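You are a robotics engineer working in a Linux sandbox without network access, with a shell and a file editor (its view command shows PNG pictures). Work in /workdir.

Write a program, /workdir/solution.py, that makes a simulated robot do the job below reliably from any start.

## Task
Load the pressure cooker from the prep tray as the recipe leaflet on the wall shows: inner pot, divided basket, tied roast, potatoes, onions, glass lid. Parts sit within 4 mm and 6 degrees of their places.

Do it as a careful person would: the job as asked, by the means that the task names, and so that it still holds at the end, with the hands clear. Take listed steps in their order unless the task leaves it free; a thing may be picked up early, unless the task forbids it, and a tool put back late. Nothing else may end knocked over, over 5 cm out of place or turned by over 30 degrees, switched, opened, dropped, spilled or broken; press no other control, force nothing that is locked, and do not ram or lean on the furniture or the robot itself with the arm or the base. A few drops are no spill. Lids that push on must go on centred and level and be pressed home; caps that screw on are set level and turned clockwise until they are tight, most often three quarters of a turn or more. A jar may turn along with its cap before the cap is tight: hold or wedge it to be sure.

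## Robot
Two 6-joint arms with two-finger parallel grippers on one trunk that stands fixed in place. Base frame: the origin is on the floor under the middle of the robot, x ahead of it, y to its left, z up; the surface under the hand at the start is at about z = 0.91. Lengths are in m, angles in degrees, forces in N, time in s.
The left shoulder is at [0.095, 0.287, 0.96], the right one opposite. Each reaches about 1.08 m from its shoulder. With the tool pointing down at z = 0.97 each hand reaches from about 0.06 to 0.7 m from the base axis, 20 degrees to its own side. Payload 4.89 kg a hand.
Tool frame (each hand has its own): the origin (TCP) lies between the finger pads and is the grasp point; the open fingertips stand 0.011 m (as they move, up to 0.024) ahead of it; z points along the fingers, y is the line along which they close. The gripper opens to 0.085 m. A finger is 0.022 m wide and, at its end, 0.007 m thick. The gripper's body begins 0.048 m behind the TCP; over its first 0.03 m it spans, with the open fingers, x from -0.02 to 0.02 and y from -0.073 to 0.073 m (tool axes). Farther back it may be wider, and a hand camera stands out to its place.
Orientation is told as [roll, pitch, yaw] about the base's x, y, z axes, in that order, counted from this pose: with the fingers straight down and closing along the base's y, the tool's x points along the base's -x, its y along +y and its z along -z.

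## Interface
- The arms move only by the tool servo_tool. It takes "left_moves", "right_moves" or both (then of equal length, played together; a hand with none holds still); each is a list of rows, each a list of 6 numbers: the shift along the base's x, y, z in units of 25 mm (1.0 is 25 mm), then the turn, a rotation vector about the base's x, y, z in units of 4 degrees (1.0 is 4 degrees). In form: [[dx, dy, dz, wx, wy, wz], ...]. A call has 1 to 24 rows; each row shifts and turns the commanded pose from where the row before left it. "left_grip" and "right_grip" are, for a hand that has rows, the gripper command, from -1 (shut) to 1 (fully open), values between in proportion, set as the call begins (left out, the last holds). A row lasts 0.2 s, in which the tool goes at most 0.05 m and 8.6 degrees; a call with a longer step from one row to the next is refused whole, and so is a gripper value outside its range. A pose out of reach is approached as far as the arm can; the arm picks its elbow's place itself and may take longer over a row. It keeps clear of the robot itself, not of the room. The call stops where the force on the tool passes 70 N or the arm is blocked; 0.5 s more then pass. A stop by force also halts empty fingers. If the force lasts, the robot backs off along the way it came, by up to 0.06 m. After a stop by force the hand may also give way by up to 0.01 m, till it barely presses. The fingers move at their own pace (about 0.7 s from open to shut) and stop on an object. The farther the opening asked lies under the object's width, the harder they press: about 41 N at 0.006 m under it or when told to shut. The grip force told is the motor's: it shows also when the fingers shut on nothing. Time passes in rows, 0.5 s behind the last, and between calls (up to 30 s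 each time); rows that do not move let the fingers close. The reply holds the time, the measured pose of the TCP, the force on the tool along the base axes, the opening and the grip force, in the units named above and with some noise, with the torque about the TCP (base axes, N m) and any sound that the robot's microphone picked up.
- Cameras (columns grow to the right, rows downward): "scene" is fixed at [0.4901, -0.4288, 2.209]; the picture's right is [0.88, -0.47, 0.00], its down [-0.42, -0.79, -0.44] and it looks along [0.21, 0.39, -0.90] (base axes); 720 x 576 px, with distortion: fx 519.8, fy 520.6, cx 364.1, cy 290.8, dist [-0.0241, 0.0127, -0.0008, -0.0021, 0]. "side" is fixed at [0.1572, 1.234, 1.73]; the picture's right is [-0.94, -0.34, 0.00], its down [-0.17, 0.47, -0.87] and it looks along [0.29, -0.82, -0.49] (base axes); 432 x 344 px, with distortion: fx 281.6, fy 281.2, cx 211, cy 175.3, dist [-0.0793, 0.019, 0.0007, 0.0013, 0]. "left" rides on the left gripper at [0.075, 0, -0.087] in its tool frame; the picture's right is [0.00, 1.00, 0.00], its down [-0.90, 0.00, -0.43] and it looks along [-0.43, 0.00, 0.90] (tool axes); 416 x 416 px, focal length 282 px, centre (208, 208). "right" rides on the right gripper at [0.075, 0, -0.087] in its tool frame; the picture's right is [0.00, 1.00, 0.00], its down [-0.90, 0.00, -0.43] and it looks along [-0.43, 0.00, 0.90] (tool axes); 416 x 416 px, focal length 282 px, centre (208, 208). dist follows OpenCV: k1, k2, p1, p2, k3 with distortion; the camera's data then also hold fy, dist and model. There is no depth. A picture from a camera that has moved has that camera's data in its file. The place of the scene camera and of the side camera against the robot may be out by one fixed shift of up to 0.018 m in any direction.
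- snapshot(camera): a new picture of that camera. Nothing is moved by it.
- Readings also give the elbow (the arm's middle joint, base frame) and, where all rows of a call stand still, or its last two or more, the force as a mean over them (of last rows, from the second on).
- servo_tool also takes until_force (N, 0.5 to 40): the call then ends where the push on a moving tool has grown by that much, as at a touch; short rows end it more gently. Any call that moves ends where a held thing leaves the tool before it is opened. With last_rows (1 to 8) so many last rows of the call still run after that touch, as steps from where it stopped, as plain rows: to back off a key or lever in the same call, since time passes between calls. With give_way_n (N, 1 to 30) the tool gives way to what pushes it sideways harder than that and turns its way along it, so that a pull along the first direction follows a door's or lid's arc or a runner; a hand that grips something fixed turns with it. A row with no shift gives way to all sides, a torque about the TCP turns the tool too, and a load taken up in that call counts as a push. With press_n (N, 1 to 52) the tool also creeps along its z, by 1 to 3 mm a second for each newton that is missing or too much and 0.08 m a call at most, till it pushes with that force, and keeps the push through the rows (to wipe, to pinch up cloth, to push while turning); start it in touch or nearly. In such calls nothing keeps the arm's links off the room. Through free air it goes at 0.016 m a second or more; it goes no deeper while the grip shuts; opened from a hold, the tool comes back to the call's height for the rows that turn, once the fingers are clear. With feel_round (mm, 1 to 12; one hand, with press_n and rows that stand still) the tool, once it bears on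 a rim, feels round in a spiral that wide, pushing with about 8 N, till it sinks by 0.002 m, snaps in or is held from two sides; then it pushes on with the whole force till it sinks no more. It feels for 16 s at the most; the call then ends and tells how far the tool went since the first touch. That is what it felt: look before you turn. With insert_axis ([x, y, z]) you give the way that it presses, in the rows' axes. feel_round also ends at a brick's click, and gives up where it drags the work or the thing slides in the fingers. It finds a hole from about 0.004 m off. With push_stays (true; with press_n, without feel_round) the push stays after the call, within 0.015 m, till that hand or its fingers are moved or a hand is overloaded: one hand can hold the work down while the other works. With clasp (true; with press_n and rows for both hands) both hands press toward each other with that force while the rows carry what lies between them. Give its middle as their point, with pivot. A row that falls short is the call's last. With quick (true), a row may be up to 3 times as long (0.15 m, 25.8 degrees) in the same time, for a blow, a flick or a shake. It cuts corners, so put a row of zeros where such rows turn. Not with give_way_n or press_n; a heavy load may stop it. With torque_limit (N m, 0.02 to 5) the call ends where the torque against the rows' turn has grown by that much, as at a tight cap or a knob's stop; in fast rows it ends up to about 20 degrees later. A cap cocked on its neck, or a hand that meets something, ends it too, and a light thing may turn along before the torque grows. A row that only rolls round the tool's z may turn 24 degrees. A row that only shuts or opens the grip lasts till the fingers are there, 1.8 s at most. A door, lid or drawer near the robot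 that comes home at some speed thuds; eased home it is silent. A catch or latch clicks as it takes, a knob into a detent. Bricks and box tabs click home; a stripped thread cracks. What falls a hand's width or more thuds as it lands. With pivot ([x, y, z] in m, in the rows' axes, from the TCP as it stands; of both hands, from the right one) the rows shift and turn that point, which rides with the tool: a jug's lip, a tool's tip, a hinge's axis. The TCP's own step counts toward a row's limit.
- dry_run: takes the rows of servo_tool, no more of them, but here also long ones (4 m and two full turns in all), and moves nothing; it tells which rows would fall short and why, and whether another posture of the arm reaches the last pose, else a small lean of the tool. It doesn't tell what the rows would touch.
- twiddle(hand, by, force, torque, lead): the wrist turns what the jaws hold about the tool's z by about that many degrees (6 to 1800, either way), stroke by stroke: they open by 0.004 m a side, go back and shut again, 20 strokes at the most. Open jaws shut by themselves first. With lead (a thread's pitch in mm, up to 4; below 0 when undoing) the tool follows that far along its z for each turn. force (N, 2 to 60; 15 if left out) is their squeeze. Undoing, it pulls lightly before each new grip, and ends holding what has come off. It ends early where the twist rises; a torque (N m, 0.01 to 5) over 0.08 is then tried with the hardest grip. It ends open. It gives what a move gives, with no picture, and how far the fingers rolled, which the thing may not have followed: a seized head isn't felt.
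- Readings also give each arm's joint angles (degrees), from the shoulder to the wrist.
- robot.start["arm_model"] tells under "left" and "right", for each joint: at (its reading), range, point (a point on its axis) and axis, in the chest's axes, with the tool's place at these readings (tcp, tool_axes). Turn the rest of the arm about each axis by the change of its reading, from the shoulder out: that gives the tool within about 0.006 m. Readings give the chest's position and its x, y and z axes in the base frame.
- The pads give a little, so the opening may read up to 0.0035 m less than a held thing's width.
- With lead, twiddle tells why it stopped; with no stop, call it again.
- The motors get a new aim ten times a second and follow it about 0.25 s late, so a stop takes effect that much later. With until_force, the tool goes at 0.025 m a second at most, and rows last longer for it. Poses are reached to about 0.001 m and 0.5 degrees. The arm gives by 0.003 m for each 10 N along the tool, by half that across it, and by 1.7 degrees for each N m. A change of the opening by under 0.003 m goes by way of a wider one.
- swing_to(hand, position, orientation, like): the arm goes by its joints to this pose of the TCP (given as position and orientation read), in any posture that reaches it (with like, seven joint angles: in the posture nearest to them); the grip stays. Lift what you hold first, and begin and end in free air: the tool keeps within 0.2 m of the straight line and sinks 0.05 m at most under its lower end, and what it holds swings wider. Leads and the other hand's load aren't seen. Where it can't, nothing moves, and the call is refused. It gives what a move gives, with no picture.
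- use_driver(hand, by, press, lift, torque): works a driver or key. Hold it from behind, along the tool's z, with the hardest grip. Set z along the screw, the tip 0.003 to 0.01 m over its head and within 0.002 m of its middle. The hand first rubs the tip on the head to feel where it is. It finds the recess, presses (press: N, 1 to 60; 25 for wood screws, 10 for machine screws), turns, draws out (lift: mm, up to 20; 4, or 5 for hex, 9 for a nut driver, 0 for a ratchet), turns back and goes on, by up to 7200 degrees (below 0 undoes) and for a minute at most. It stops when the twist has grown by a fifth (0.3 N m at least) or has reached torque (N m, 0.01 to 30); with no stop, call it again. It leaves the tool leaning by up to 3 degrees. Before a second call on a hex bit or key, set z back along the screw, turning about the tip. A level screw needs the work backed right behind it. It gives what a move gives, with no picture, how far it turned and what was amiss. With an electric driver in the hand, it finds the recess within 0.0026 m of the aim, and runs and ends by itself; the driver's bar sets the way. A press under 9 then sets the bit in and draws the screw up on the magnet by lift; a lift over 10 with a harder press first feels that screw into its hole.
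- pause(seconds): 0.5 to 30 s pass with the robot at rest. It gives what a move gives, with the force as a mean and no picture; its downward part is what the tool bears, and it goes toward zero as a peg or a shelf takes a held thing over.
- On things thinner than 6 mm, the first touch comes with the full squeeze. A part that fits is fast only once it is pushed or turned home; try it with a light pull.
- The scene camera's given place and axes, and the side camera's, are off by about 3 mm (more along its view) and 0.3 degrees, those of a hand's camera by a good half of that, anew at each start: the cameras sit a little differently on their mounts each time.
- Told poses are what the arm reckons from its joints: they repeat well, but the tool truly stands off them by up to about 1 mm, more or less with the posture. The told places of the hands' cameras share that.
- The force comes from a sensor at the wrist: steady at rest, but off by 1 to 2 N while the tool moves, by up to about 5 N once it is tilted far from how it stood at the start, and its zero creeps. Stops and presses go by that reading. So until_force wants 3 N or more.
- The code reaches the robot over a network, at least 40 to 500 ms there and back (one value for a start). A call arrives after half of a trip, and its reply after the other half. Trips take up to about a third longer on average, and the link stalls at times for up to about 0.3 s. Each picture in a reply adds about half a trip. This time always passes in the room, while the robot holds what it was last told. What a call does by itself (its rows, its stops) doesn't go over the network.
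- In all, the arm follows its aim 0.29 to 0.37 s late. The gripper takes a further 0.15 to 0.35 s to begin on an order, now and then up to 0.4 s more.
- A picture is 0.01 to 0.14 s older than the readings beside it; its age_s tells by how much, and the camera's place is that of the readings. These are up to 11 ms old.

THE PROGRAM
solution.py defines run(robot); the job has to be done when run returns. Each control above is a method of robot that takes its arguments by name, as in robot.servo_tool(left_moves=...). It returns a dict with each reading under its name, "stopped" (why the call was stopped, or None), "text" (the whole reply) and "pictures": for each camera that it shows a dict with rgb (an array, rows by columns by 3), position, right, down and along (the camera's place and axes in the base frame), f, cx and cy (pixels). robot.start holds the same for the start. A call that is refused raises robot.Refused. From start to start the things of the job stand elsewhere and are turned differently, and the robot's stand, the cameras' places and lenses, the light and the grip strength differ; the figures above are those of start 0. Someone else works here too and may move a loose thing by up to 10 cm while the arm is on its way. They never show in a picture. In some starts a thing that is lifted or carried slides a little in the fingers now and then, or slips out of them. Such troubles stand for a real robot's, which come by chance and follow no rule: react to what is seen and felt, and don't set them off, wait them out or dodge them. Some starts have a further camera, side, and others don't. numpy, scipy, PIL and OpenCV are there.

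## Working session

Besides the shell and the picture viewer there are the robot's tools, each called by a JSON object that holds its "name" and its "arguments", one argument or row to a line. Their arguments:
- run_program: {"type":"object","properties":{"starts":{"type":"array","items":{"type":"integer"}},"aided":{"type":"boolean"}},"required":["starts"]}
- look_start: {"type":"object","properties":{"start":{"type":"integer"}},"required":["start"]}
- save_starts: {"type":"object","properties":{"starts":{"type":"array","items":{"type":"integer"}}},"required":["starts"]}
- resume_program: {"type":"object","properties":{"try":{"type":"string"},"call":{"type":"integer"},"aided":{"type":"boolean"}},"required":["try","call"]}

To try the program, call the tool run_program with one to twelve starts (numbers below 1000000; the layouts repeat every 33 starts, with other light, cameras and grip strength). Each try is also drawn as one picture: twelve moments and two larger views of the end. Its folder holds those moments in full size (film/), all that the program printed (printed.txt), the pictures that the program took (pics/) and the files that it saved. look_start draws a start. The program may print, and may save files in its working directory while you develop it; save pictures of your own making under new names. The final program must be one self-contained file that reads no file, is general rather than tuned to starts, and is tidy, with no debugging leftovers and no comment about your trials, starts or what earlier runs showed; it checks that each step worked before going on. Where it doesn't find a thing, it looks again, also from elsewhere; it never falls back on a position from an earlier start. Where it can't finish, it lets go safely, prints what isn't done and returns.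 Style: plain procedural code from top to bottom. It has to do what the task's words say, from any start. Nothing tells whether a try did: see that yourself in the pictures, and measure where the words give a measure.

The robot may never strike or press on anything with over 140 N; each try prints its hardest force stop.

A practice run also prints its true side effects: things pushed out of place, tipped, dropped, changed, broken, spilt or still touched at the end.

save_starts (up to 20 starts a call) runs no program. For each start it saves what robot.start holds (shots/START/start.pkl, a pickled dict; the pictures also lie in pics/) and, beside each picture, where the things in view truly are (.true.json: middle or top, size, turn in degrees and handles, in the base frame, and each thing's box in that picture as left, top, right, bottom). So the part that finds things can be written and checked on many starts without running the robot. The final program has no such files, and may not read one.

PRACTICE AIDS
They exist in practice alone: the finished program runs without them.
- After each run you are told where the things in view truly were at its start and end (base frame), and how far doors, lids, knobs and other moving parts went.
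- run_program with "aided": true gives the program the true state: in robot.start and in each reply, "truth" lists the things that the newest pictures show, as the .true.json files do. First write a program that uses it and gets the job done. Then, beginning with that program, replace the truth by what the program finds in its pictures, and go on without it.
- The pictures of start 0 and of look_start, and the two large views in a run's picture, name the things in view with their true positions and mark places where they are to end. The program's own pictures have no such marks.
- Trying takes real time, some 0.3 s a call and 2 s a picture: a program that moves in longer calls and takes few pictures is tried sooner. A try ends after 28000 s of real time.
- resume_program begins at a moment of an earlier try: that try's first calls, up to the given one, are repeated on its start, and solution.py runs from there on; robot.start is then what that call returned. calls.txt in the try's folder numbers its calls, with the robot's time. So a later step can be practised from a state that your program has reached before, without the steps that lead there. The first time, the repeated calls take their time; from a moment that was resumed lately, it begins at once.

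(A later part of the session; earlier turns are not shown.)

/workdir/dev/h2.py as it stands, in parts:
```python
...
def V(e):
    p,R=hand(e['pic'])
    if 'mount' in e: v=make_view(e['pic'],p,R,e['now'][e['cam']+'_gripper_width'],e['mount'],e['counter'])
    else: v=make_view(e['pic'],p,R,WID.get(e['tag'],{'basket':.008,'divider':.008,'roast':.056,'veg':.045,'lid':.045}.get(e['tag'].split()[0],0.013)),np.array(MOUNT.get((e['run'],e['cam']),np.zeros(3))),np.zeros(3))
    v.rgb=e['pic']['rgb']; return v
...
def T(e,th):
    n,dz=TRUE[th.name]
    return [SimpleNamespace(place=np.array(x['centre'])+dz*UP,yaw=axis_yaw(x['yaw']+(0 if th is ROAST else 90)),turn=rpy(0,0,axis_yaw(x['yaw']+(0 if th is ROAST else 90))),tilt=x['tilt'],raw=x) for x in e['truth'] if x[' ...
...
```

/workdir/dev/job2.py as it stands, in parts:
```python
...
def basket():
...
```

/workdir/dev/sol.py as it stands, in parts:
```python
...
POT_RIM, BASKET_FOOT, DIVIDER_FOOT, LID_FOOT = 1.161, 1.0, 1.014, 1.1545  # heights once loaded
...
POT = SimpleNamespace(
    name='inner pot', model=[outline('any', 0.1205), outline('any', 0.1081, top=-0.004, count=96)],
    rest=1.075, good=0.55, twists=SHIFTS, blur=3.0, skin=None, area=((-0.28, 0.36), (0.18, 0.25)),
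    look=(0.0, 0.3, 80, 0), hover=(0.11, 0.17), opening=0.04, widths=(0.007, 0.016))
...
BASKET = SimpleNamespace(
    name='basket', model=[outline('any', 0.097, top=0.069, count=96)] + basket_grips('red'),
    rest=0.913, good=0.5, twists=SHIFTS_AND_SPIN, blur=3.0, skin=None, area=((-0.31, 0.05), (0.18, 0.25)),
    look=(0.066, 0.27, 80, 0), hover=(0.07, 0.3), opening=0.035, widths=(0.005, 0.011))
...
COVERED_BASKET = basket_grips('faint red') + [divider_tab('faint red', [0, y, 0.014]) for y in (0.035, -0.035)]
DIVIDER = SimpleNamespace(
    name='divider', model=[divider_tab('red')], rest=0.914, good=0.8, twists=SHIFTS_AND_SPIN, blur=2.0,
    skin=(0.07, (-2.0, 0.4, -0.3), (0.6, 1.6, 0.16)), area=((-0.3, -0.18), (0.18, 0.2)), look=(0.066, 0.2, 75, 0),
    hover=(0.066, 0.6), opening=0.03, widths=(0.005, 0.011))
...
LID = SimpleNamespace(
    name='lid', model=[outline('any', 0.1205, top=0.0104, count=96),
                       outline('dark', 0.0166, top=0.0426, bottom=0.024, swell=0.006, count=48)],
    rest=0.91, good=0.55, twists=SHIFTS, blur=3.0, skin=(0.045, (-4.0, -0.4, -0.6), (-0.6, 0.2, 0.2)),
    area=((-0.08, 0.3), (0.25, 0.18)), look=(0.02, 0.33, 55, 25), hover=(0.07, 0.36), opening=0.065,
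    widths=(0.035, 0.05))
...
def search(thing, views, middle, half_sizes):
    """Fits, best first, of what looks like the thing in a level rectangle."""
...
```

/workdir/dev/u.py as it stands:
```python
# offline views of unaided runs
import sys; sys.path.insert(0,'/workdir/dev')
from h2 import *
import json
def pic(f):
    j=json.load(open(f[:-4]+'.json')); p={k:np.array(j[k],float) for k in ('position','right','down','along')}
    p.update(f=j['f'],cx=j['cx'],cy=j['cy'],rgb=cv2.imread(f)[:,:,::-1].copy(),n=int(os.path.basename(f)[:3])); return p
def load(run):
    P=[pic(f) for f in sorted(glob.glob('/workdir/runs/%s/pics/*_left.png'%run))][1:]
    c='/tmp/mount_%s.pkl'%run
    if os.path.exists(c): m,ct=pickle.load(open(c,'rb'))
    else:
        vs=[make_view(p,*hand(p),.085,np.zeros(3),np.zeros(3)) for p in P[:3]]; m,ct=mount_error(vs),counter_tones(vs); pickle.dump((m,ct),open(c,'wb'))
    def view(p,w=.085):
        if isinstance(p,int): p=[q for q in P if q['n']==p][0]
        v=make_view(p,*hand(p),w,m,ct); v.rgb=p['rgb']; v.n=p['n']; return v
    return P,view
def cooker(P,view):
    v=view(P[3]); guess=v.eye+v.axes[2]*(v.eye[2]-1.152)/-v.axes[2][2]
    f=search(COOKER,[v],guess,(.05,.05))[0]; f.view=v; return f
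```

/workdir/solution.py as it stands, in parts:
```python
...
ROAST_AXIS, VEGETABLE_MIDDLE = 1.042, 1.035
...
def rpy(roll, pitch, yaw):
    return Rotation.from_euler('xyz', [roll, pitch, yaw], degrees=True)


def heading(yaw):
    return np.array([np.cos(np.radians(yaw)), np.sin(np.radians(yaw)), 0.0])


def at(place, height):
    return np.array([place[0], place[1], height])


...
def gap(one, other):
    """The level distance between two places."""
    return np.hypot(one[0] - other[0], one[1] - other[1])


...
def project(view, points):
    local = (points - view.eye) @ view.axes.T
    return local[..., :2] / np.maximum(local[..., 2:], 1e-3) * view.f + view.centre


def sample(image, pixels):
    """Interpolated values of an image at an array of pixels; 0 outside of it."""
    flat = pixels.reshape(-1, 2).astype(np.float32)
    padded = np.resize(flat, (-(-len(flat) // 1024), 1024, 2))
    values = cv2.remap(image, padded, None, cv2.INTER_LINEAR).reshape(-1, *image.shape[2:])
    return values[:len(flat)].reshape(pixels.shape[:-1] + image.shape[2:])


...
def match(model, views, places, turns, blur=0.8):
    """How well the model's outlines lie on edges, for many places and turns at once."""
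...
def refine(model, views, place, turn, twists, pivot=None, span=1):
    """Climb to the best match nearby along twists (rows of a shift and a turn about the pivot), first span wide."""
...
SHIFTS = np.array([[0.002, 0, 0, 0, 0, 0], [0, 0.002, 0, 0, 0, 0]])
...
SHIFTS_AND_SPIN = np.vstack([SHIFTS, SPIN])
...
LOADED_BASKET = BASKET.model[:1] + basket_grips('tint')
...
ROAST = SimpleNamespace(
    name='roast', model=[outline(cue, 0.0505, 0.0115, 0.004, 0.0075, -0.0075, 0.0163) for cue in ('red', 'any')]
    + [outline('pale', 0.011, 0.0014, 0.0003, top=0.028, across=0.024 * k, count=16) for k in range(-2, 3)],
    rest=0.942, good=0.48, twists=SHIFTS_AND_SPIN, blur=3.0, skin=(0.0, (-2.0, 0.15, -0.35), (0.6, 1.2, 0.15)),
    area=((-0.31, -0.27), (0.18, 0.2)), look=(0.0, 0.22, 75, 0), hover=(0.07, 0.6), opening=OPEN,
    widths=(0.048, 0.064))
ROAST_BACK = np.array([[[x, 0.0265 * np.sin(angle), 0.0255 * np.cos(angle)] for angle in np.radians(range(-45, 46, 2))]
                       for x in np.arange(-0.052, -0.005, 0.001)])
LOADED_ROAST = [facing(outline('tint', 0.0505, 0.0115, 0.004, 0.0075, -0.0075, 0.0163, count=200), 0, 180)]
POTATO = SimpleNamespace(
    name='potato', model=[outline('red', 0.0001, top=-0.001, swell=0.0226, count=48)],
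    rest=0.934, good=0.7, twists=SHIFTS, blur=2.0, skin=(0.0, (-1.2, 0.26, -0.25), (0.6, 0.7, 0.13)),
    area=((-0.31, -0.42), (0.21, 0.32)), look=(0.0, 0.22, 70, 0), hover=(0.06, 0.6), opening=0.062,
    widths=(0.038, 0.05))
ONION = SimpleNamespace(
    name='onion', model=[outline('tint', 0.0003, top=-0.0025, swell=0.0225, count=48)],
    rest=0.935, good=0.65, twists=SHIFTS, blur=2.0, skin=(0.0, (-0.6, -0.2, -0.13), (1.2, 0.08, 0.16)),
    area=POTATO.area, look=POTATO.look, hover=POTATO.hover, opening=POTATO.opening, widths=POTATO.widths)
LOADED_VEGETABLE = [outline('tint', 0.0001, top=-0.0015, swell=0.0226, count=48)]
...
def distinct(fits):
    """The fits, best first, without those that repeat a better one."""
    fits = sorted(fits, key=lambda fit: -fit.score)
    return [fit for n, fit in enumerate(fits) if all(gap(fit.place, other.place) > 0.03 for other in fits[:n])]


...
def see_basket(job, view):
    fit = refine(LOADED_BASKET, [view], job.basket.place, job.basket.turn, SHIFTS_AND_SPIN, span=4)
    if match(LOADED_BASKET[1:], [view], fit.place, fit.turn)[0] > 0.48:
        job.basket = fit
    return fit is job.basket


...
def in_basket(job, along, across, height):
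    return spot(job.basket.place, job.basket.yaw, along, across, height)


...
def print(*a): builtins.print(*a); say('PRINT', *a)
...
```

```bash
cd /workdir && cp dev/sol.py solution.py; uptime; ls -l --time-style=full-iso runs/068_start736 | cut -c30-; ls -l --time-style=full-iso runs/068_start736/pics/*.png | awk '{print $7,$9}' | sed 's/\.[0-9]* .*pics\// /' | awk 'NR%12==1'; ls runs/068_start736/pics/*.png | wc -l; grep -n "SHOTS\|ROAST\|roast\|veg \|lid\|centring\|PRINT\|Trace" runs/068_start736/notes.txt | cut -c1-170 | head -70; for d in runs/067*; do stat -c '%y %n' $d/film.png; done
```

```text
 18:17:04 up 22:19,  0 users,  load average: 0.00, 0.01, 0.00

5376 1970-01-01 00:00:00.000000000 +0000 calls.txt
4096 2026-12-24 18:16:36.611848600 +0000 film
6219 1970-01-01 00:00:00.000000000 +0000 film.png
1166 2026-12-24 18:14:18.267843544 +0000 log.pkl
1936 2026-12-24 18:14:18.274275263 +0000 notes.txt
2288 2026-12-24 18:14:09.071901581 +0000 pics
  55 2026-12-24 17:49:07.131788313 +0000 printed.txt
8917 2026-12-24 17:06:23.970952850 +0000 solution.py
00:00:00 252_left.png
00:00:00 278_left.png
00:00:00 325_left.png
00:00:00 361_left.png
00:00:00 418_left.png
00:00:00 451_left.png
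00:00:00 471_left.png
00:00:00 533_left.png
00:00:00 564_left.png
00:00:00 609_left.png
00:00:00 670_left.png
00:00:00 690_left.png
00:00:00 737_left.png
147
1:#16 survey {'inner pot': [], 'basket': [], 'divider': [], 'roast': [[0.24, -0.07], [0.24, -0.02]], 'potato': [[0.35, -0.09], [0.31, -0.17]], 'onion': [[0.44, -0.27], [0
2:SHOTS {'left': 4, 'right': 1}
3:   #23 see_basket<roast_placed basket score 0.88 err [-0.6,-0.7,0.0] yaw -0.5 TRUE [0.0,-2.0,1065.0] y89 t0
4:   #23 distinct<roast_placed roast score 0.45 err [-12.3,-3.1,0.0] yaw 3.3 TRUE [-2.0,-1.0,1042.0] y177 t0
5:   #23 distinct<roast_placed roast score 0.46 err [-12.3,-3.1,0.0] yaw 3.3 TRUE [-2.0,-1.0,1042.0] y177 t0
6:   #23 distinct<roast_placed roast score 0.33 err [-9.1,-2.3,0.0] yaw -0.5 TRUE [-2.0,-1.0,1042.0] y177 t0
7:   #23 distinct<roast_placed roast score 0.64 err [1.2,-1.5,0.0] yaw 2.5 TRUE [-2.0,-1.0,1042.0] y177 t0
8:   #23 distinct<roast_placed roast score 0.63 err [1.2,-1.4,0.0] yaw 2.5 TRUE [-2.0,-1.0,1042.0] y177 t0
9:   #23 distinct<roast_placed roast score 0.63 err [1.4,-1.4,0.0] yaw 2.5 TRUE [-2.0,-1.0,1042.0] y177 t0
10:   #23 distinct<roast_placed roast score 0.66 err [0.8,-3.4,0.0] yaw -0.8 TRUE [-2.0,-1.0,1042.0] y177 t0
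11:   #23 distinct<roast_placed roast score 0.63 err [1.2,-1.4,0.0] yaw 2.3 TRUE [-2.0,-1.0,1042.0] y177 t0
12:   #23 distinct<roast_placed roast score 0.38 err [23.2,6.9,0.0] yaw 3.9 TRUE [-2.0,-1.0,1042.0] y177 t0
13:ROAST True
21:   #55 veg potato score 1.16 rel [22.9,-64.5] err [-1.4,-0.7,0.0] TRUE [22.0,-67.0,1035.0] y180 t0
22:   #63 release release<slide<vegetable_placed t672 p[19.4,-67.6,1065.5] o[9.2, -14.4, -76.4] F[-0.5, -0.2, 4.3] w0.0392 g18 
24:   #74 veg potato score 1.18 rel [24.8,-65.2] err [-0.7,-1.4,0.0] TRUE [23.0,-67.0,1035.0] y178 t0
32:   #108 veg potato score 1.12 rel [24.5,-65.2] err [-0.5,-1.5,0.0] TRUE [23.0,-67.0,1035.0] y178 t0
33:   #108 veg potato score 1.04 rel [-27.8,-65.6] err [-0.9,-1.6,0.0] TRUE [-29.0,-66.0,1035.0] y141 t0
34:   #116 release release<slide<vegetable_placed t787 p[-26.4,-65.1,1065.9] o[0.2, -13.0, -114.8] F[0.2, -0.2, -0.8] w0.0407 g25 
36:   #128 veg potato score 1.12 rel [26.3,-64.9] err [-0.8,-0.2,0.0] TRUE [25.0,-68.0,1035.0] y179 t0
37:   #128 veg potato score 1.09 rel [-24.7,-62.8] err [-0.8,-0.9,0.0] TRUE [-26.0,-64.0,1035.0] y141 t0
52:   #183 veg onion score 0.86 rel [25.6,62.6] err [-0.1,-1.5,-1.0] TRUE [27.0,61.0,1036.0] y117 t0
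57:PRINT second onion: the onion is no longer where it was seen
65:   #235 veg onion score 0.77 rel [-22.6,64.6] err [0.2,-0.4,-1.0] TRUE [-22.0,63.0,1036.0] y31 t0
66:   #235 veg onion score 0.76 rel [26.9,62.7] err [0.6,-1.4,-1.0] TRUE [27.0,61.0,1036.0] y117 t0
67:   #244 release release<slide<vegetable_placed t1062 p[-24.3,62.1,1066.9] o[0.2, -12.9, 111.5] F[0.8, 0.1, 3.1] w0.0392 g19 
69:   #256 veg onion score 0.85 rel [26.9,62.6] err [0.7,-1.3,-1.0] TRUE [27.0,61.0,1036.0] y117 t0
70:   #256 veg onion score 0.78 rel [-24.8,64.2] err [0.1,0.4,-1.0] TRUE [-24.0,62.0,1036.0] y30 t0
71:   #264 release release<slide<vegetable_placed t1107 p[26.2,60.8,1067.9] o[0.2, -13.1, 65.4] F[1.4, 0.3, 5.6] w0.0374 g11 
73:   #275 veg onion score 0.75 rel [-25.0,64.0] err [-0.4,0.0,-1.0] TRUE [-24.0,62.0,1036.0] y30 t0
74:   #275 veg onion score 0.73 rel [25.6,64.1] err [0.2,-1.0,-1.0] TRUE [26.0,62.0,1036.0] y117 t0
75:#275 STEP lid t1129
76:   #280 pot_placed<basket_placed<put_lid inner pot score 1.36 err [-1.3,-1.4,-0.0] TRUE [1.0,0.0,1078.0] y-92 t0
77:   #287 see_basket<basket_placed<put_lid basket score 0.82 err [-0.6,-0.7,0.0] yaw -0.7 TRUE [0.0,-2.0,1065.0] y89 t0
78:   #294 release release<slide<basket_placed t1158 p[81.5,-3.7,1140.7] o[-0.2, -10.0, -1.6] F[-1.4, -1.4, -2.6] w0.0381 g31 
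79:   #305 see_basket<basket_placed<put_lid basket score 0.92 err [0.0,-0.5,0.0] yaw -0.7 TRUE [0.0,-2.0,1065.0] y89 t0
80:   #312 release release<slide<basket_placed t1191 p[81.2,-4.4,1140.2] o[0.0, -9.6, -2.4] F[0.5, -1.1, -1.4] w0.0381 g32 
81:   #323 see_basket<basket_placed<put_lid basket score 0.88 err [0.3,-0.9,0.0] yaw 0.2 TRUE [0.0,0.0,1065.0] y87 t0
83:   #330 veg potato score 1.15 rel [27.2,-65.1] err [-1.3,-0.9,0.0] TRUE [24.0,-67.0,1035.0] y178 t0
84:   #330 veg potato score 1.08 rel [-23.7,-63.4] err [-0.9,-1.9,0.0] TRUE [-27.0,-61.0,1035.0] y139 t0
85:   #338 release release<slide<vegetable_placed t1239 p[20.4,-67.1,1065.4] o[-0.4, -13.1, -70.4] F[0.0, 0.5, 0.0] w0.0411 g25 
87:   #349 veg potato score 1.16 rel [22.1,-63.0] err [0.0,-0.5,0.0] TRUE [19.0,-65.0,1035.0] y179 t0
88:   #349 veg potato score 1.09 rel [-26.2,-62.4] err [-1.1,-1.4,0.0] TRUE [-28.0,-61.0,1035.0] y137 t0
89:   #357 release release<slide<vegetable_placed t1281 p[21.5,-66.2,1067.8] o[-0.3, -13.3, -70.2] F[-1.7, 0.4, 7.6] w0.0381 g15 
91:   #368 veg potato score 1.11 rel [-26.7,-62.8] err [-0.5,-1.7,0.0] TRUE [-29.0,-61.0,1035.0] y137 t0
92:   #368 veg potato score 1.08 rel [22.9,-65.6] err [-1.0,-1.8,0.0] TRUE [21.0,-66.0,1035.0] y178 t0
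93:   #376 release release<slide<vegetable_placed t1323 p[21.6,-66.4,1065.6] o[0.1, -12.7, -69.9] F[0.0, 0.5, 1.5] w0.0407 g25 
95:   #387 veg potato score 1.22 rel [22.8,-63.1] err [-0.9,-1.2,0.0] TRUE [21.0,-64.0,1035.0] y178 t0
96:   #387 veg potato score 1.07 rel [-27.6,-62.9] err [-1.2,-1.7,0.0] TRUE [-29.0,-61.0,1035.0] y136 t0
97:   #396 release release<slide<vegetable_placed t1367 p[-27.3,-63.7,1065.1] o[0.1, -13.1, -115.6] F[-0.2, -0.1, 0.1] w0.0414 g28 
99:   #408 veg potato score 1.20 rel [26.4,-63.2] err [-0.3,-0.6,0.0] TRUE [24.0,-65.0,1035.0] y-175 t0
100:   #408 veg potato score 1.07 rel [-25.4,-62.7] err [-1.1,-1.7,0.0] TRUE [-27.0,-61.0,1035.0] y137 t0
102:   #415 veg onion score 0.82 rel [25.6,63.5] err [-0.0,-1.7,-1.0] TRUE [29.0,63.0,1036.0] y116 t0
103:   #415 veg onion score 0.74 rel [-25.2,63.5] err [0.3,-0.3,-1.0] TRUE [-22.0,64.0,1036.0] y29 t0
104:   #421 close left lid score 1.16 err [-0.5,-2.3,-0.5] TRUE [-11.0,296.0,935.0] y-90 t0
106:   #427 grasp<take_lid<put_lid lid score 1.00 last 0.91 err [-0.0,-1.3,-0.5] TRUE [-11.0,296.0,935.0] y-90 t0
108:   #437 touch move<lower<seat_lid t1445 p[-11.7,4.9,1212.3] o[-0.2, -24.9, 22.7] F[1.1, 1.0, -3.3] w0.0448 g31 
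109:   #438 touch move<lower<seat_lid t1446 p[-11.3,5.0,1212.0] o[-0.1, -24.9, 22.6] F[0.8, 0.7, -1.3] w0.0448 g32 
112:   #443 release release<seat_lid<put_lid t1464 p[-8.0,-5.3,1205.7] o[0.0, -25.1, 22.3] F[-2.1, -1.1, 4.6] w0.0448 g31 
113:   #452 lid_placed lid score 1.02 err [-1.3,-0.8,0.0] TRUE [-1.0,-2.0,1179.0] y-93 t0
114:   #452 lid_placed lid score 1.26 err [-1.0,-1.2,0.0] TRUE [-1.0,-2.0,1179.0] y-93 t0
115:   #452 centring<lid_placed basket score 0.99 err [-1.3,-1.2,0.0] yaw 0.5 TRUE [-1.0,-2.0,1065.0] y87 t0
116:   centring [1.9,2.9,0.0] 0.5
117:   #458 grasp<take_lid<lid_placed lid score 1.05 last 0.92 err [-0.4,-1.1,0.0] TRUE [-1.0,-2.0,1179.0] y-93 t0
119:   #463 release release<lid_placed t1498 p[-4.8,-2.1,1205.7] o[-0.1, -24.9, 25.6] F[-2.2, -6.0, 3.8] w0.0444 g31 
120:   #472 lid_placed lid score 1.01 err [-1.6,-0.7,0.0] TRUE [2.0,1.0,1179.0] y-92 t0
121:   #472 lid_placed lid score 1.28 err [-1.2,-1.1,0.0] TRUE [2.0,1.0,1179.0] y-92 t0
122:   #472 centring<lid_placed basket score 0.87 err [-1.3,-1.4,0.0] yaw -0.4 TRUE [2.0,1.0,1065.0] y88 t0
123:   centring [-1.0,-0.0,0.0] 0.4
1970-01-01 00:00:00.000000000 +0000 runs/067_start727/film.png
1970-01-01 00:00:00.000000000 +0000 runs/067_start729/film.png
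1970-01-01 00:00:00.000000000 +0000 runs/067_start731/film.png
1970-01-01 00:00:00.000000000 +0000 runs/067_start733/film.png
1970-01-01 00:00:00.000000000 +0000 runs/067_start736/film.png
1970-01-01 00:00:00.000000000 +0000 runs/067_start739/film.png
1970-01-01 00:00:00.000000000 +0000 runs/067_start742/film.png
1970-01-01 00:00:00.000000000 +0000 runs/067_start745/film.png
1970-01-01 00:00:00.000000000 +0000 runs/067_start748/film.png
1970-01-01 00:00:00.000000000 +0000 runs/067_start751/film.png
1970-01-01 00:00:00.000000000 +0000 runs/067_start754/film.png
1970-01-01 00:00:00.000000000 +0000 runs/067_start757/film.png
```

```bash
cd /workdir && for d in runs/067*; do echo $d $(stat -c '%y' $d/solution.py | cut -c12-19) $(stat -c '%y' $d/printed.txt | cut -c12-19) $(stat -c '%y' $d/film | cut -c12-19); done; cd dev; cat > sg.py <<'EOF'
from h2 import *
L=pickle.load(open('/workdir/runs/068_start736/log.pkl','rb'))
c=np.array([0.7153,0.2597,1.152])
job=SimpleNamespace(basket=SimpleNamespace(place=at(c,1.0),turn=rpy(0,0,-1),yaw=-1.0))
last=None
for i,e in enumerate(L):
    tag=e['tag']; k=0 if last!=(tag,e['call']-1) else k+1; last=(tag,e['call'])
    if 'peek' not in tag or k not in ((0,1,2,3) if 'roast' in tag else (0,)): continue
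    v=V(e); ok=see_basket(job,v); sb=match(LOADED_BASKET[1:],[v],job.basket.place,job.basket.turn)[0]
    s='%d basket %.2f'%(e['call'],sb)
    if 'roast' in tag:
        place,yaw=in_basket(job,0,0,ROAST_AXIS),job.basket.yaw
        fit=distinct(refine(LOADED_ROAST,[v],place+a*heading(yaw),job.basket.turn,SHIFTS_AND_SPIN) for a in np.arange(-0.016,0.017,0.004))[0]
        s+=' roast %.2f err %s yaw %.1f red %.2f'%(fit.score,(fit.place-T(e,ROAST)[0].place)*1e3,fit.yaw,np.median(sample(v.tones[...,1],project(v,fit.place+ROAST_BACK)))-v.counter[1])
    elif 'see_veg' in tag:
        side=1 if v.tcp[1]>c[1] else -1
        v.tones,v.edges=cv2.medianBlur(v.tones,5),{}
        fits=distinct(refine(LOADED_VEGETABLE,[v],in_basket(job,a,0.063*side,VEGETABLE_MIDDLE),rpy(0,0,0),SHIFTS,span=4) for a in (0.027,0.009,-0.009,-0.027))
        tr=T(e,POTATO if side<0 else ONION)
        for f in fits: s+=' | side %d %.2f err %.1f'%(side,f.score,1e3*min([1]+[gap(f.place,t.place) for t in tr]))
    print(s,flush=True)
EOF
timeout 60 python sg.py
```

```text
runs/067_start727 16:16:33 16:49:35 16:50:46
runs/067_start729 16:16:33 16:52:50 16:54:03
runs/067_start731 16:17:35 16:48:52 16:49:58
runs/067_start733 16:16:30 16:50:20 16:51:27
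runs/067_start736 16:16:34 16:41:26 16:42:21
runs/067_start739 16:17:37 16:50:15 16:51:23
runs/067_start742 16:18:47 16:53:54 16:55:11
runs/067_start745 16:17:37 16:57:22 16:59:02
runs/067_start748 16:18:45 16:48:14 16:49:19
runs/067_start751 16:17:38 16:51:12 16:52:29
runs/067_start754 16:18:54 16:59:23 17:01:05
runs/067_start757 16:18:45 16:55:28 16:57:01
19 basket 0.85 roast 0.49 err [ 1.  -1.6  0. ] yaw 0.1 red 0.52
20 basket 0.86 roast 0.44 err [ 0.6 -2.6  0. ] yaw -3.0 red 0.51
21 basket 0.92 roast 0.50 err [ 1.8 -3.3  0. ] yaw -5.0 red 0.50
22 basket 0.87 roast 0.43 err [-0.7 -1.9  0. ] yaw -3.6 red 0.52
51 basket 0.76 | side -1 1.04 err 1.6 | side -1 0.19 err 61.5
70 basket 0.70 | side -1 1.05 err 1.6 | side -1 0.27 err 48.2
104 basket 0.78 | side -1 1.00 err 1.6 | side -1 0.97 err 1.6
124 basket 0.67 | side -1 1.02 err 0.7 | side -1 0.87 err 1.2
179 basket 0.80 | side 1 0.72 err 1.5 | side 1 0.12 err 36.5
231 basket 0.77 | side 1 0.65 err 2.0 | side 1 0.55 err 0.5
252 basket 0.74 | side 1 0.70 err 1.9 | side 1 0.52 err 0.7
271 basket 0.83 | side 1 0.57 err 2.7 | side 1 0.51 err 0.9
283 basket 0.82
301 basket 0.80
319 basket 0.79
326 basket 0.69 | side -1 1.01 err 1.5 | side -1 0.95 err 2.2
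345 basket 0.72 | side -1 1.03 err 0.5 | side -1 1.00 err 1.9
364 basket 0.65 | side -1 1.02 err 1.9 | side -1 0.96 err 1.7
383 basket 0.69 | side -1 1.14 err 1.5 | side -1 0.93 err 2.0
404 basket 0.65 | side -1 1.13 err 0.6 | side -1 0.94 err 1.9
411 basket 0.83 | side 1 0.69 err 1.7 | side 1 0.58 err 0.6
```

```bash
cd /workdir/dev; cat > sg2.py <<'EOF'
from h2 import *
import time
L=pickle.load(open('/workdir/runs/068_start736/log.pkl','rb'))
c=np.array([0.7153,0.2597,1.152])
def prep(v,mode):
    t=v.tones.copy()
    if mode[0]=='g': t[...,1:]=cv2.GaussianBlur(t[...,1:],(0,0),mode[1])
    if mode[0]=='b': t=cv2.bilateralFilter(t,9,mode[1],3)
    if mode[0]=='bb': t=cv2.bilateralFilter(cv2.bilateralFilter(t,9,mode[1],3),9,mode[1]/2,3)
    v.tones,v.edges=t,{}
for mode in (('n',),('g',1.2),('g',2.0),('b',0.2),('b',0.35),('bb',0.25)):
    job=SimpleNamespace(basket=SimpleNamespace(place=at(c,1.0),turn=rpy(0,0,-1),yaw=-1.0))
    last=None; R=[];O=[];F=[];B=[];PO=[]
    for i,e in enumerate(L):
        tag=e['tag']; k=0 if last!=(tag,e['call']-1) else k+1; last=(tag,e['call'])
        if 'peek' not in tag or k not in ((0,1,2,3) if 'roast' in tag else (0,2)): continue
        if e['call'] in range(70,178) or e['call'] in range(280,410): continue
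        v=V(e); prep(v,mode); ok=see_basket(job,v); B.append((match(LOADED_BASKET[1:],[v],job.basket.place,job.basket.turn)[0],1e3*gap(job.basket.place,T(e,BASKET)[0].place)))
        if 'roast' in tag:
            place,yaw=in_basket(job,0,0,ROAST_AXIS),job.basket.yaw
            fit=distinct(refine(LOADED_ROAST,[v],place+a*heading(yaw),job.basket.turn,SHIFTS_AND_SPIN) for a in np.arange(-0.016,0.017,0.004))[0]
            R.append('%.2f/%.1f/%.0f'%(fit.score,1e3*gap(fit.place,T(e,ROAST)[0].place),fit.yaw))
        elif 'see_veg' in tag:
            side=1 if v.tcp[1]>c[1] else -1
            v.tones,v.edges=cv2.medianBlur(v.tones,5),{}
            fits=distinct(refine(LOADED_VEGETABLE,[v],in_basket(job,a,0.063*side,VEGETABLE_MIDDLE),rpy(0,0,0),SHIFTS,span=4) for a in (0.027,0.009,-0.009,-0.027))
            tr=T(e,POTATO if side<0 else ONION)
            for f in fits:
                er=1e3*min([1]+[gap(f.place,t.place) for t in tr])
                (F if er>8 else O if side>0 else PO).append((f.score,er))
    O=np.array(O);B=np.array(B)
    print(mode,'roast',R,'| onion min %.2f mean %.2f err %.1f max %.1f'%(O[:,0].min(),O[:,0].mean(),O[:,1].mean(),O[:,1].max()),'| false %.2f'%max(f[0] for f in F),'| basket min %.2f err %.1f'%(B[:,0].min(),B[:,1].mean()),flush=True)
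EOF
timeout 70 python sg2.py
```

```text
('n',) roast ['0.49/1.9/0', '0.44/2.7/-3', '0.50/3.8/-5', '0.43/2.0/-4'] | onion min 0.51 mean 0.60 err 1.3 max 2.6 | false 0.26 | basket min 0.74 err 0.9
('g', 1.2) roast ['0.64/2.0/0', '0.61/2.8/-3', '0.65/3.7/-4', '0.55/2.5/-2'] | onion min 0.61 mean 0.67 err 1.2 max 2.1 | false 0.25 | basket min 0.83 err 1.0
('g', 2.0) roast ['0.71/2.2/-0', '0.73/2.0/-2', '0.74/2.2/-2', '0.71/2.2/-1'] | onion min 0.67 mean 0.72 err 1.1 max 2.0 | false 0.24 | basket min 0.85 err 1.2
('b', 0.2) roast ['0.63/1.9/0', '0.57/2.7/-3', '0.69/3.5/-4', '0.53/1.6/-5'] | onion min 0.65 mean 0.71 err 1.2 max 2.5 | false 0.32 | basket min 0.80 err 0.8
('b', 0.35) roast ['0.70/1.9/-2', '0.63/3.0/-3', '0.73/3.5/-4', '0.58/3.8/-3'] | onion min 0.66 mean 0.72 err 1.2 max 2.4 | false 0.25 | basket min 0.85 err 0.8
('bb', 0.25) roast ['0.72/2.0/0', '0.65/3.1/-4', '0.77/3.4/-4', '0.62/2.2/-0'] | onion min 0.71 mean 0.79 err 1.2 max 2.2 | false 0.28 | basket min 0.83 err 0.8
```

```bash
cd /workdir/dev; cat > sg3.py <<'EOF'
from u import *
L=pickle.load(open('/workdir/runs/068_start736/log.pkl','rb'))
c=np.array([0.7153,0.2597,1.152])
def bl(v,s):
    if s: v.tones[...,1:]=cv2.GaussianBlur(v.tones[...,1:],(0,0),s)
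    return v
last=None
for e in L:
    tag=e['tag']; k=0 if last!=(tag,e['call']-1) else k+1; last=(tag,e['call'])
    if k or 'peek' in tag or 'survey' in tag or e['cam']!='left': continue
    s='%d %s'%(e['call'],tag[:48])
    for sg in (0,2.0):
        v=bl(V(e),sg); s+=' ||'
        if 'pot_placed' in tag:
            f=refine(POT.model,[v],at(c,POT_RIM),rpy(0,0,0),SHIFTS,span=4); s+=' pot %.2f'%match(POT.model[:1],[v],f.place,f.turn)[0]; continue
        if 'look_at_cooker' in tag:
            f=refine(LID.model[1:],[v],at(c,LID_FOOT),rpy(0,0,0),SHIFTS,span=8); b=refine(COVERED_BASKET,[v],at(f.place,BASKET_FOOT),rpy(0,0,-2),SHIFTS_AND_SPIN,span=3)
            s+=' knob %.2f basket %.2f err %.1f'%(f.score,b.score,1e3*gap(b.place,T(e,BASKET)[0].place)); continue
        for th in ((LID,) if 'lid' in tag else (POTATO,ONION)):
            ts=[t for t in T(e,th) if np.abs(project(v,t.place)-208).max()<110]
            for t in ts[:1]:
                f=refine(th.model,[v],t.place,rpy(0,0,0),SHIFTS); s+=' %s %.2f/%.1f'%(th.name,f.score,1e3*gap(f.place,t.place))
    print(s,flush=True)
P,view=load('067_start736')
for n,sides in ((125,()),(179,(1,)),(215,(1,-1))):
    for sg in (0,2.0):
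        v=bl(view(n),sg); job=SimpleNamespace(basket=SimpleNamespace(place=at(c,1.0),turn=rpy(0,0,-1),yaw=-1.0)); see_basket(job,v)
        s='%d blur %.0f basket %s %.1f'%(n,sg,(job.basket.place-c)[:2]*1e3,job.basket.yaw)
        for side in (1,-1):
            pl=in_basket(job,0,side*0.035,DIVIDER_FOOT); f=refine(DIVIDER.model,[v],pl,job.basket.turn,SHIFTS,span=2); s+=' div%d %.2f %.1f'%(side,f.score,1e3*gap(f.place,pl))
        print(s)
EOF
timeout 50 python sg3.py
```

```text
26 photo<look_at<look_closely<find<put_vegetable || potato 1.08/1.7 onion 0.72/2.0 || potato 0.88/1.7 onion 1.04/2.2
32 photo<grasp<put_vegetable || potato 1.08/1.2 onion 0.41/1.1 || potato 0.86/1.2 onion 0.63/1.8
78 photo<look_at<look_closely<find<put_vegetable || potato 0.94/2.7 || potato 0.80/2.1
84 photo<grasp<put_vegetable || potato 0.96/1.5 onion 0.18/1.8 || potato 0.80/1.4 onion 0.19/1.7
154 photo<look_at<look_closely<find<put_vegetable || onion 0.38/2.7 || onion 0.61/1.7
160 photo<grasp<put_vegetable || onion 0.46/1.7 || onion 0.74/1.9
186 photo<look_at<look_closely<find<put_vegetable || onion 0.67/1.6 || onion 1.01/1.5
192 photo<grasp<put_vegetable || ||
200 photo<look_at<look_closely<find<put_vegetable || ||
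205 photo<look_at<look_closely<find<put_vegetable || onion 0.78/1.8 || onion 1.08/1.6
211 photo<grasp<put_vegetable || onion 0.74/1.4 || onion 1.09/1.0
277 photo<look_at<look_at_cooker<pot_placed<basket_p || pot 1.10 || pot 1.18
418 photo<look_at<look_closely<find<put_lid || lid 1.07/2.6 || lid 1.09/2.5
424 photo<grasp<take_lid<put_lid || lid 0.82/1.0 || lid 0.88/1.0
449 photo<look_at<look_at_cooker<lid_placed || knob 0.97 basket 0.89 err 1.9 || knob 0.97 basket 0.91 err 1.8
455 photo<grasp<take_lid<lid_placed || lid 1.02/0.9 || lid 1.03/0.9
469 photo<look_at<look_at_cooker<lid_placed || knob 0.98 basket 0.74 err 1.8 || knob 0.98 basket 0.88 err 1.6
125 blur 0 basket [ 0.9 -4.5] -2.7 div1 0.12 7.0 div-1 0.17 6.0
125 blur 2 basket [ 0.7 -4.7] -2.9 div1 0.05 7.1 div-1 0.02 7.4
179 blur 0 basket [-0.7 -1.5] -1.5 div1 1.23 1.2 div-1 0.07 8.5
179 blur 2 basket [-0.7 -1.5] -1.3 div1 0.92 1.1 div-1 0.06 9.2
215 blur 0 basket [-0.6 -1.5] -1.2 div1 1.28 1.0 div-1 1.19 0.1
215 blur 2 basket [-0.7 -1.5] -1.7 div1 0.96 1.4 div-1 0.90 1.1
```

```bash
cd /workdir/dev; cat > sg4.py <<'EOF'
from u import *
L=pickle.load(open('/workdir/runs/068_start736/log.pkl','rb'))
E={e['call']:e for e in L}
c=np.array([0.7153,0.2597,1.152])
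def prep(v,a,b):
    t=v.tones
    if a<0: t=cv2.bilateralFilter(cv2.bilateralFilter(t,9,0.25,3),9,0.12,3)
    if a>0: t[...,0]=cv2.GaussianBlur(t[...,0],(0,0),a)
    if b: t[...,1:]=cv2.GaussianBlur(t[...,1:],(0,0),b)
    v.tones=t; return v
for a,b in ((0,2),(0,3),(0,4),(1,3),(-1,0),(-1,2),(-1,3)):
    s='%s %s:'%(a,b)
    for n in (26,154,155,156,160,186):
        e=E[n]; v=prep(V(e),a,b)
        t=[t for t in T(e,ONION) if np.abs(project(v,t.place)-208).max()<110][0]
        f=refine(ONION.model,[v],t.place,rpy(0,0,0),SHIFTS); s+=' %.2f/%.1f'%(f.score,1e3*gap(f.place,t.place))
        if n in (26,154): s+='(f%.2f)'%max([0]+[g.score for g in search(ONION,[v],t.place,(.13,.13)) if min(gap(g.place,q.place) for q in T(e,ONION))>0.02])
    s+=' | loaded'
    for n in (231,271):
        e=E[n]; v=prep(V(e),a,b); v.tones=cv2.medianBlur(v.tones,5)
        for t in T(e,ONION):
            f=refine(LOADED_VEGETABLE,[v],at(t.place,1.035),rpy(0,0,0),SHIFTS,span=4); s+=' %.2f/%.1f'%(f.score,1e3*gap(f.place,t.place))
    s+=' | roast'
    for n in (20,21):
        e=E[n]; v=prep(V(e),a,b); t=T(e,ROAST)[0]
        f=refine(LOADED_ROAST,[v],t.place,t.turn,SHIFTS_AND_SPIN); s+=' %.2f/%.1f'%(f.score,1e3*gap(f.place,t.place))
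        t=T(e,BASKET)[0]; f=refine(LOADED_BASKET,[v],t.place,t.turn,SHIFTS_AND_SPIN,span=4); s+=' b%.2f/%.1f'%(match(LOADED_BASKET[1:],[v],f.place,f.turn)[0],1e3*gap(f.place,t.place))
    print(s,flush=True)
EOF
timeout 50 python sg4.py
```

```text
0 2: 1.04/2.2(f0.48) 0.61/1.7(f0.37) 0.62/1.7 0.59/1.7 0.74/1.9 1.01/1.5 | loaded 0.73/0.8 0.74/1.6 0.67/0.4 0.72/1.9 | roast 0.73/2.0 b0.97/0.7 0.73/2.4 b0.98/0.7
0 3: 1.03/2.2(f0.45) 0.60/1.7(f0.37) 0.60/1.5 0.57/1.7 0.72/1.9 0.98/1.5 | loaded 0.77/0.7 0.74/1.4 0.72/0.4 0.73/1.6 | roast 0.76/1.9 b0.86/1.0 0.78/2.2 b0.86/1.1
0 4: 1.00/2.2(f0.46) 0.58/1.7(f0.37) 0.58/1.7 0.54/1.7 0.69/1.9 0.94/1.5 | loaded 0.76/0.8 0.74/1.4 0.73/0.4 0.73/1.5 | roast 0.74/1.8 b0.71/2.3 0.79/2.0 b0.78/0.8
1 3: 0.94/1.9(f0.43) 0.55/1.6(f0.36) 0.54/1.6 0.52/1.7 0.63/1.9 0.90/1.5 | loaded 0.72/0.8 0.74/1.6 0.65/0.3 0.71/2.0 | roast 0.72/2.0 b0.93/0.9 0.74/2.2 b0.92/0.9
-1 0: 1.10/2.0(f0.54) 0.61/2.4(f0.45) 0.63/1.8 0.61/1.8 0.73/2.0 1.07/1.7 | loaded 0.78/0.4 0.83/1.8 0.71/0.3 0.72/2.0 | roast 0.65/3.1 b0.97/0.8 0.77/3.5 b1.04/0.8
-1 2: 1.03/2.1(f0.48) 0.57/1.6(f0.39) 0.58/1.7 0.57/1.7 0.64/1.9 0.96/1.5 | loaded 0.82/0.5 0.79/1.7 0.74/0.3 0.77/1.9 | roast 0.78/2.0 b0.98/0.7 0.80/2.2 b1.00/0.7
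-1 3: 0.99/2.1(f0.44) 0.54/1.6(f0.39) 0.55/1.8 0.54/1.8 0.61/1.9 0.90/1.5 | loaded 0.82/0.5 0.78/1.7 0.77/0.3 0.76/1.6 | roast 0.79/1.9 b0.90/0.6 0.82/2.2 b0.90/0.8
```

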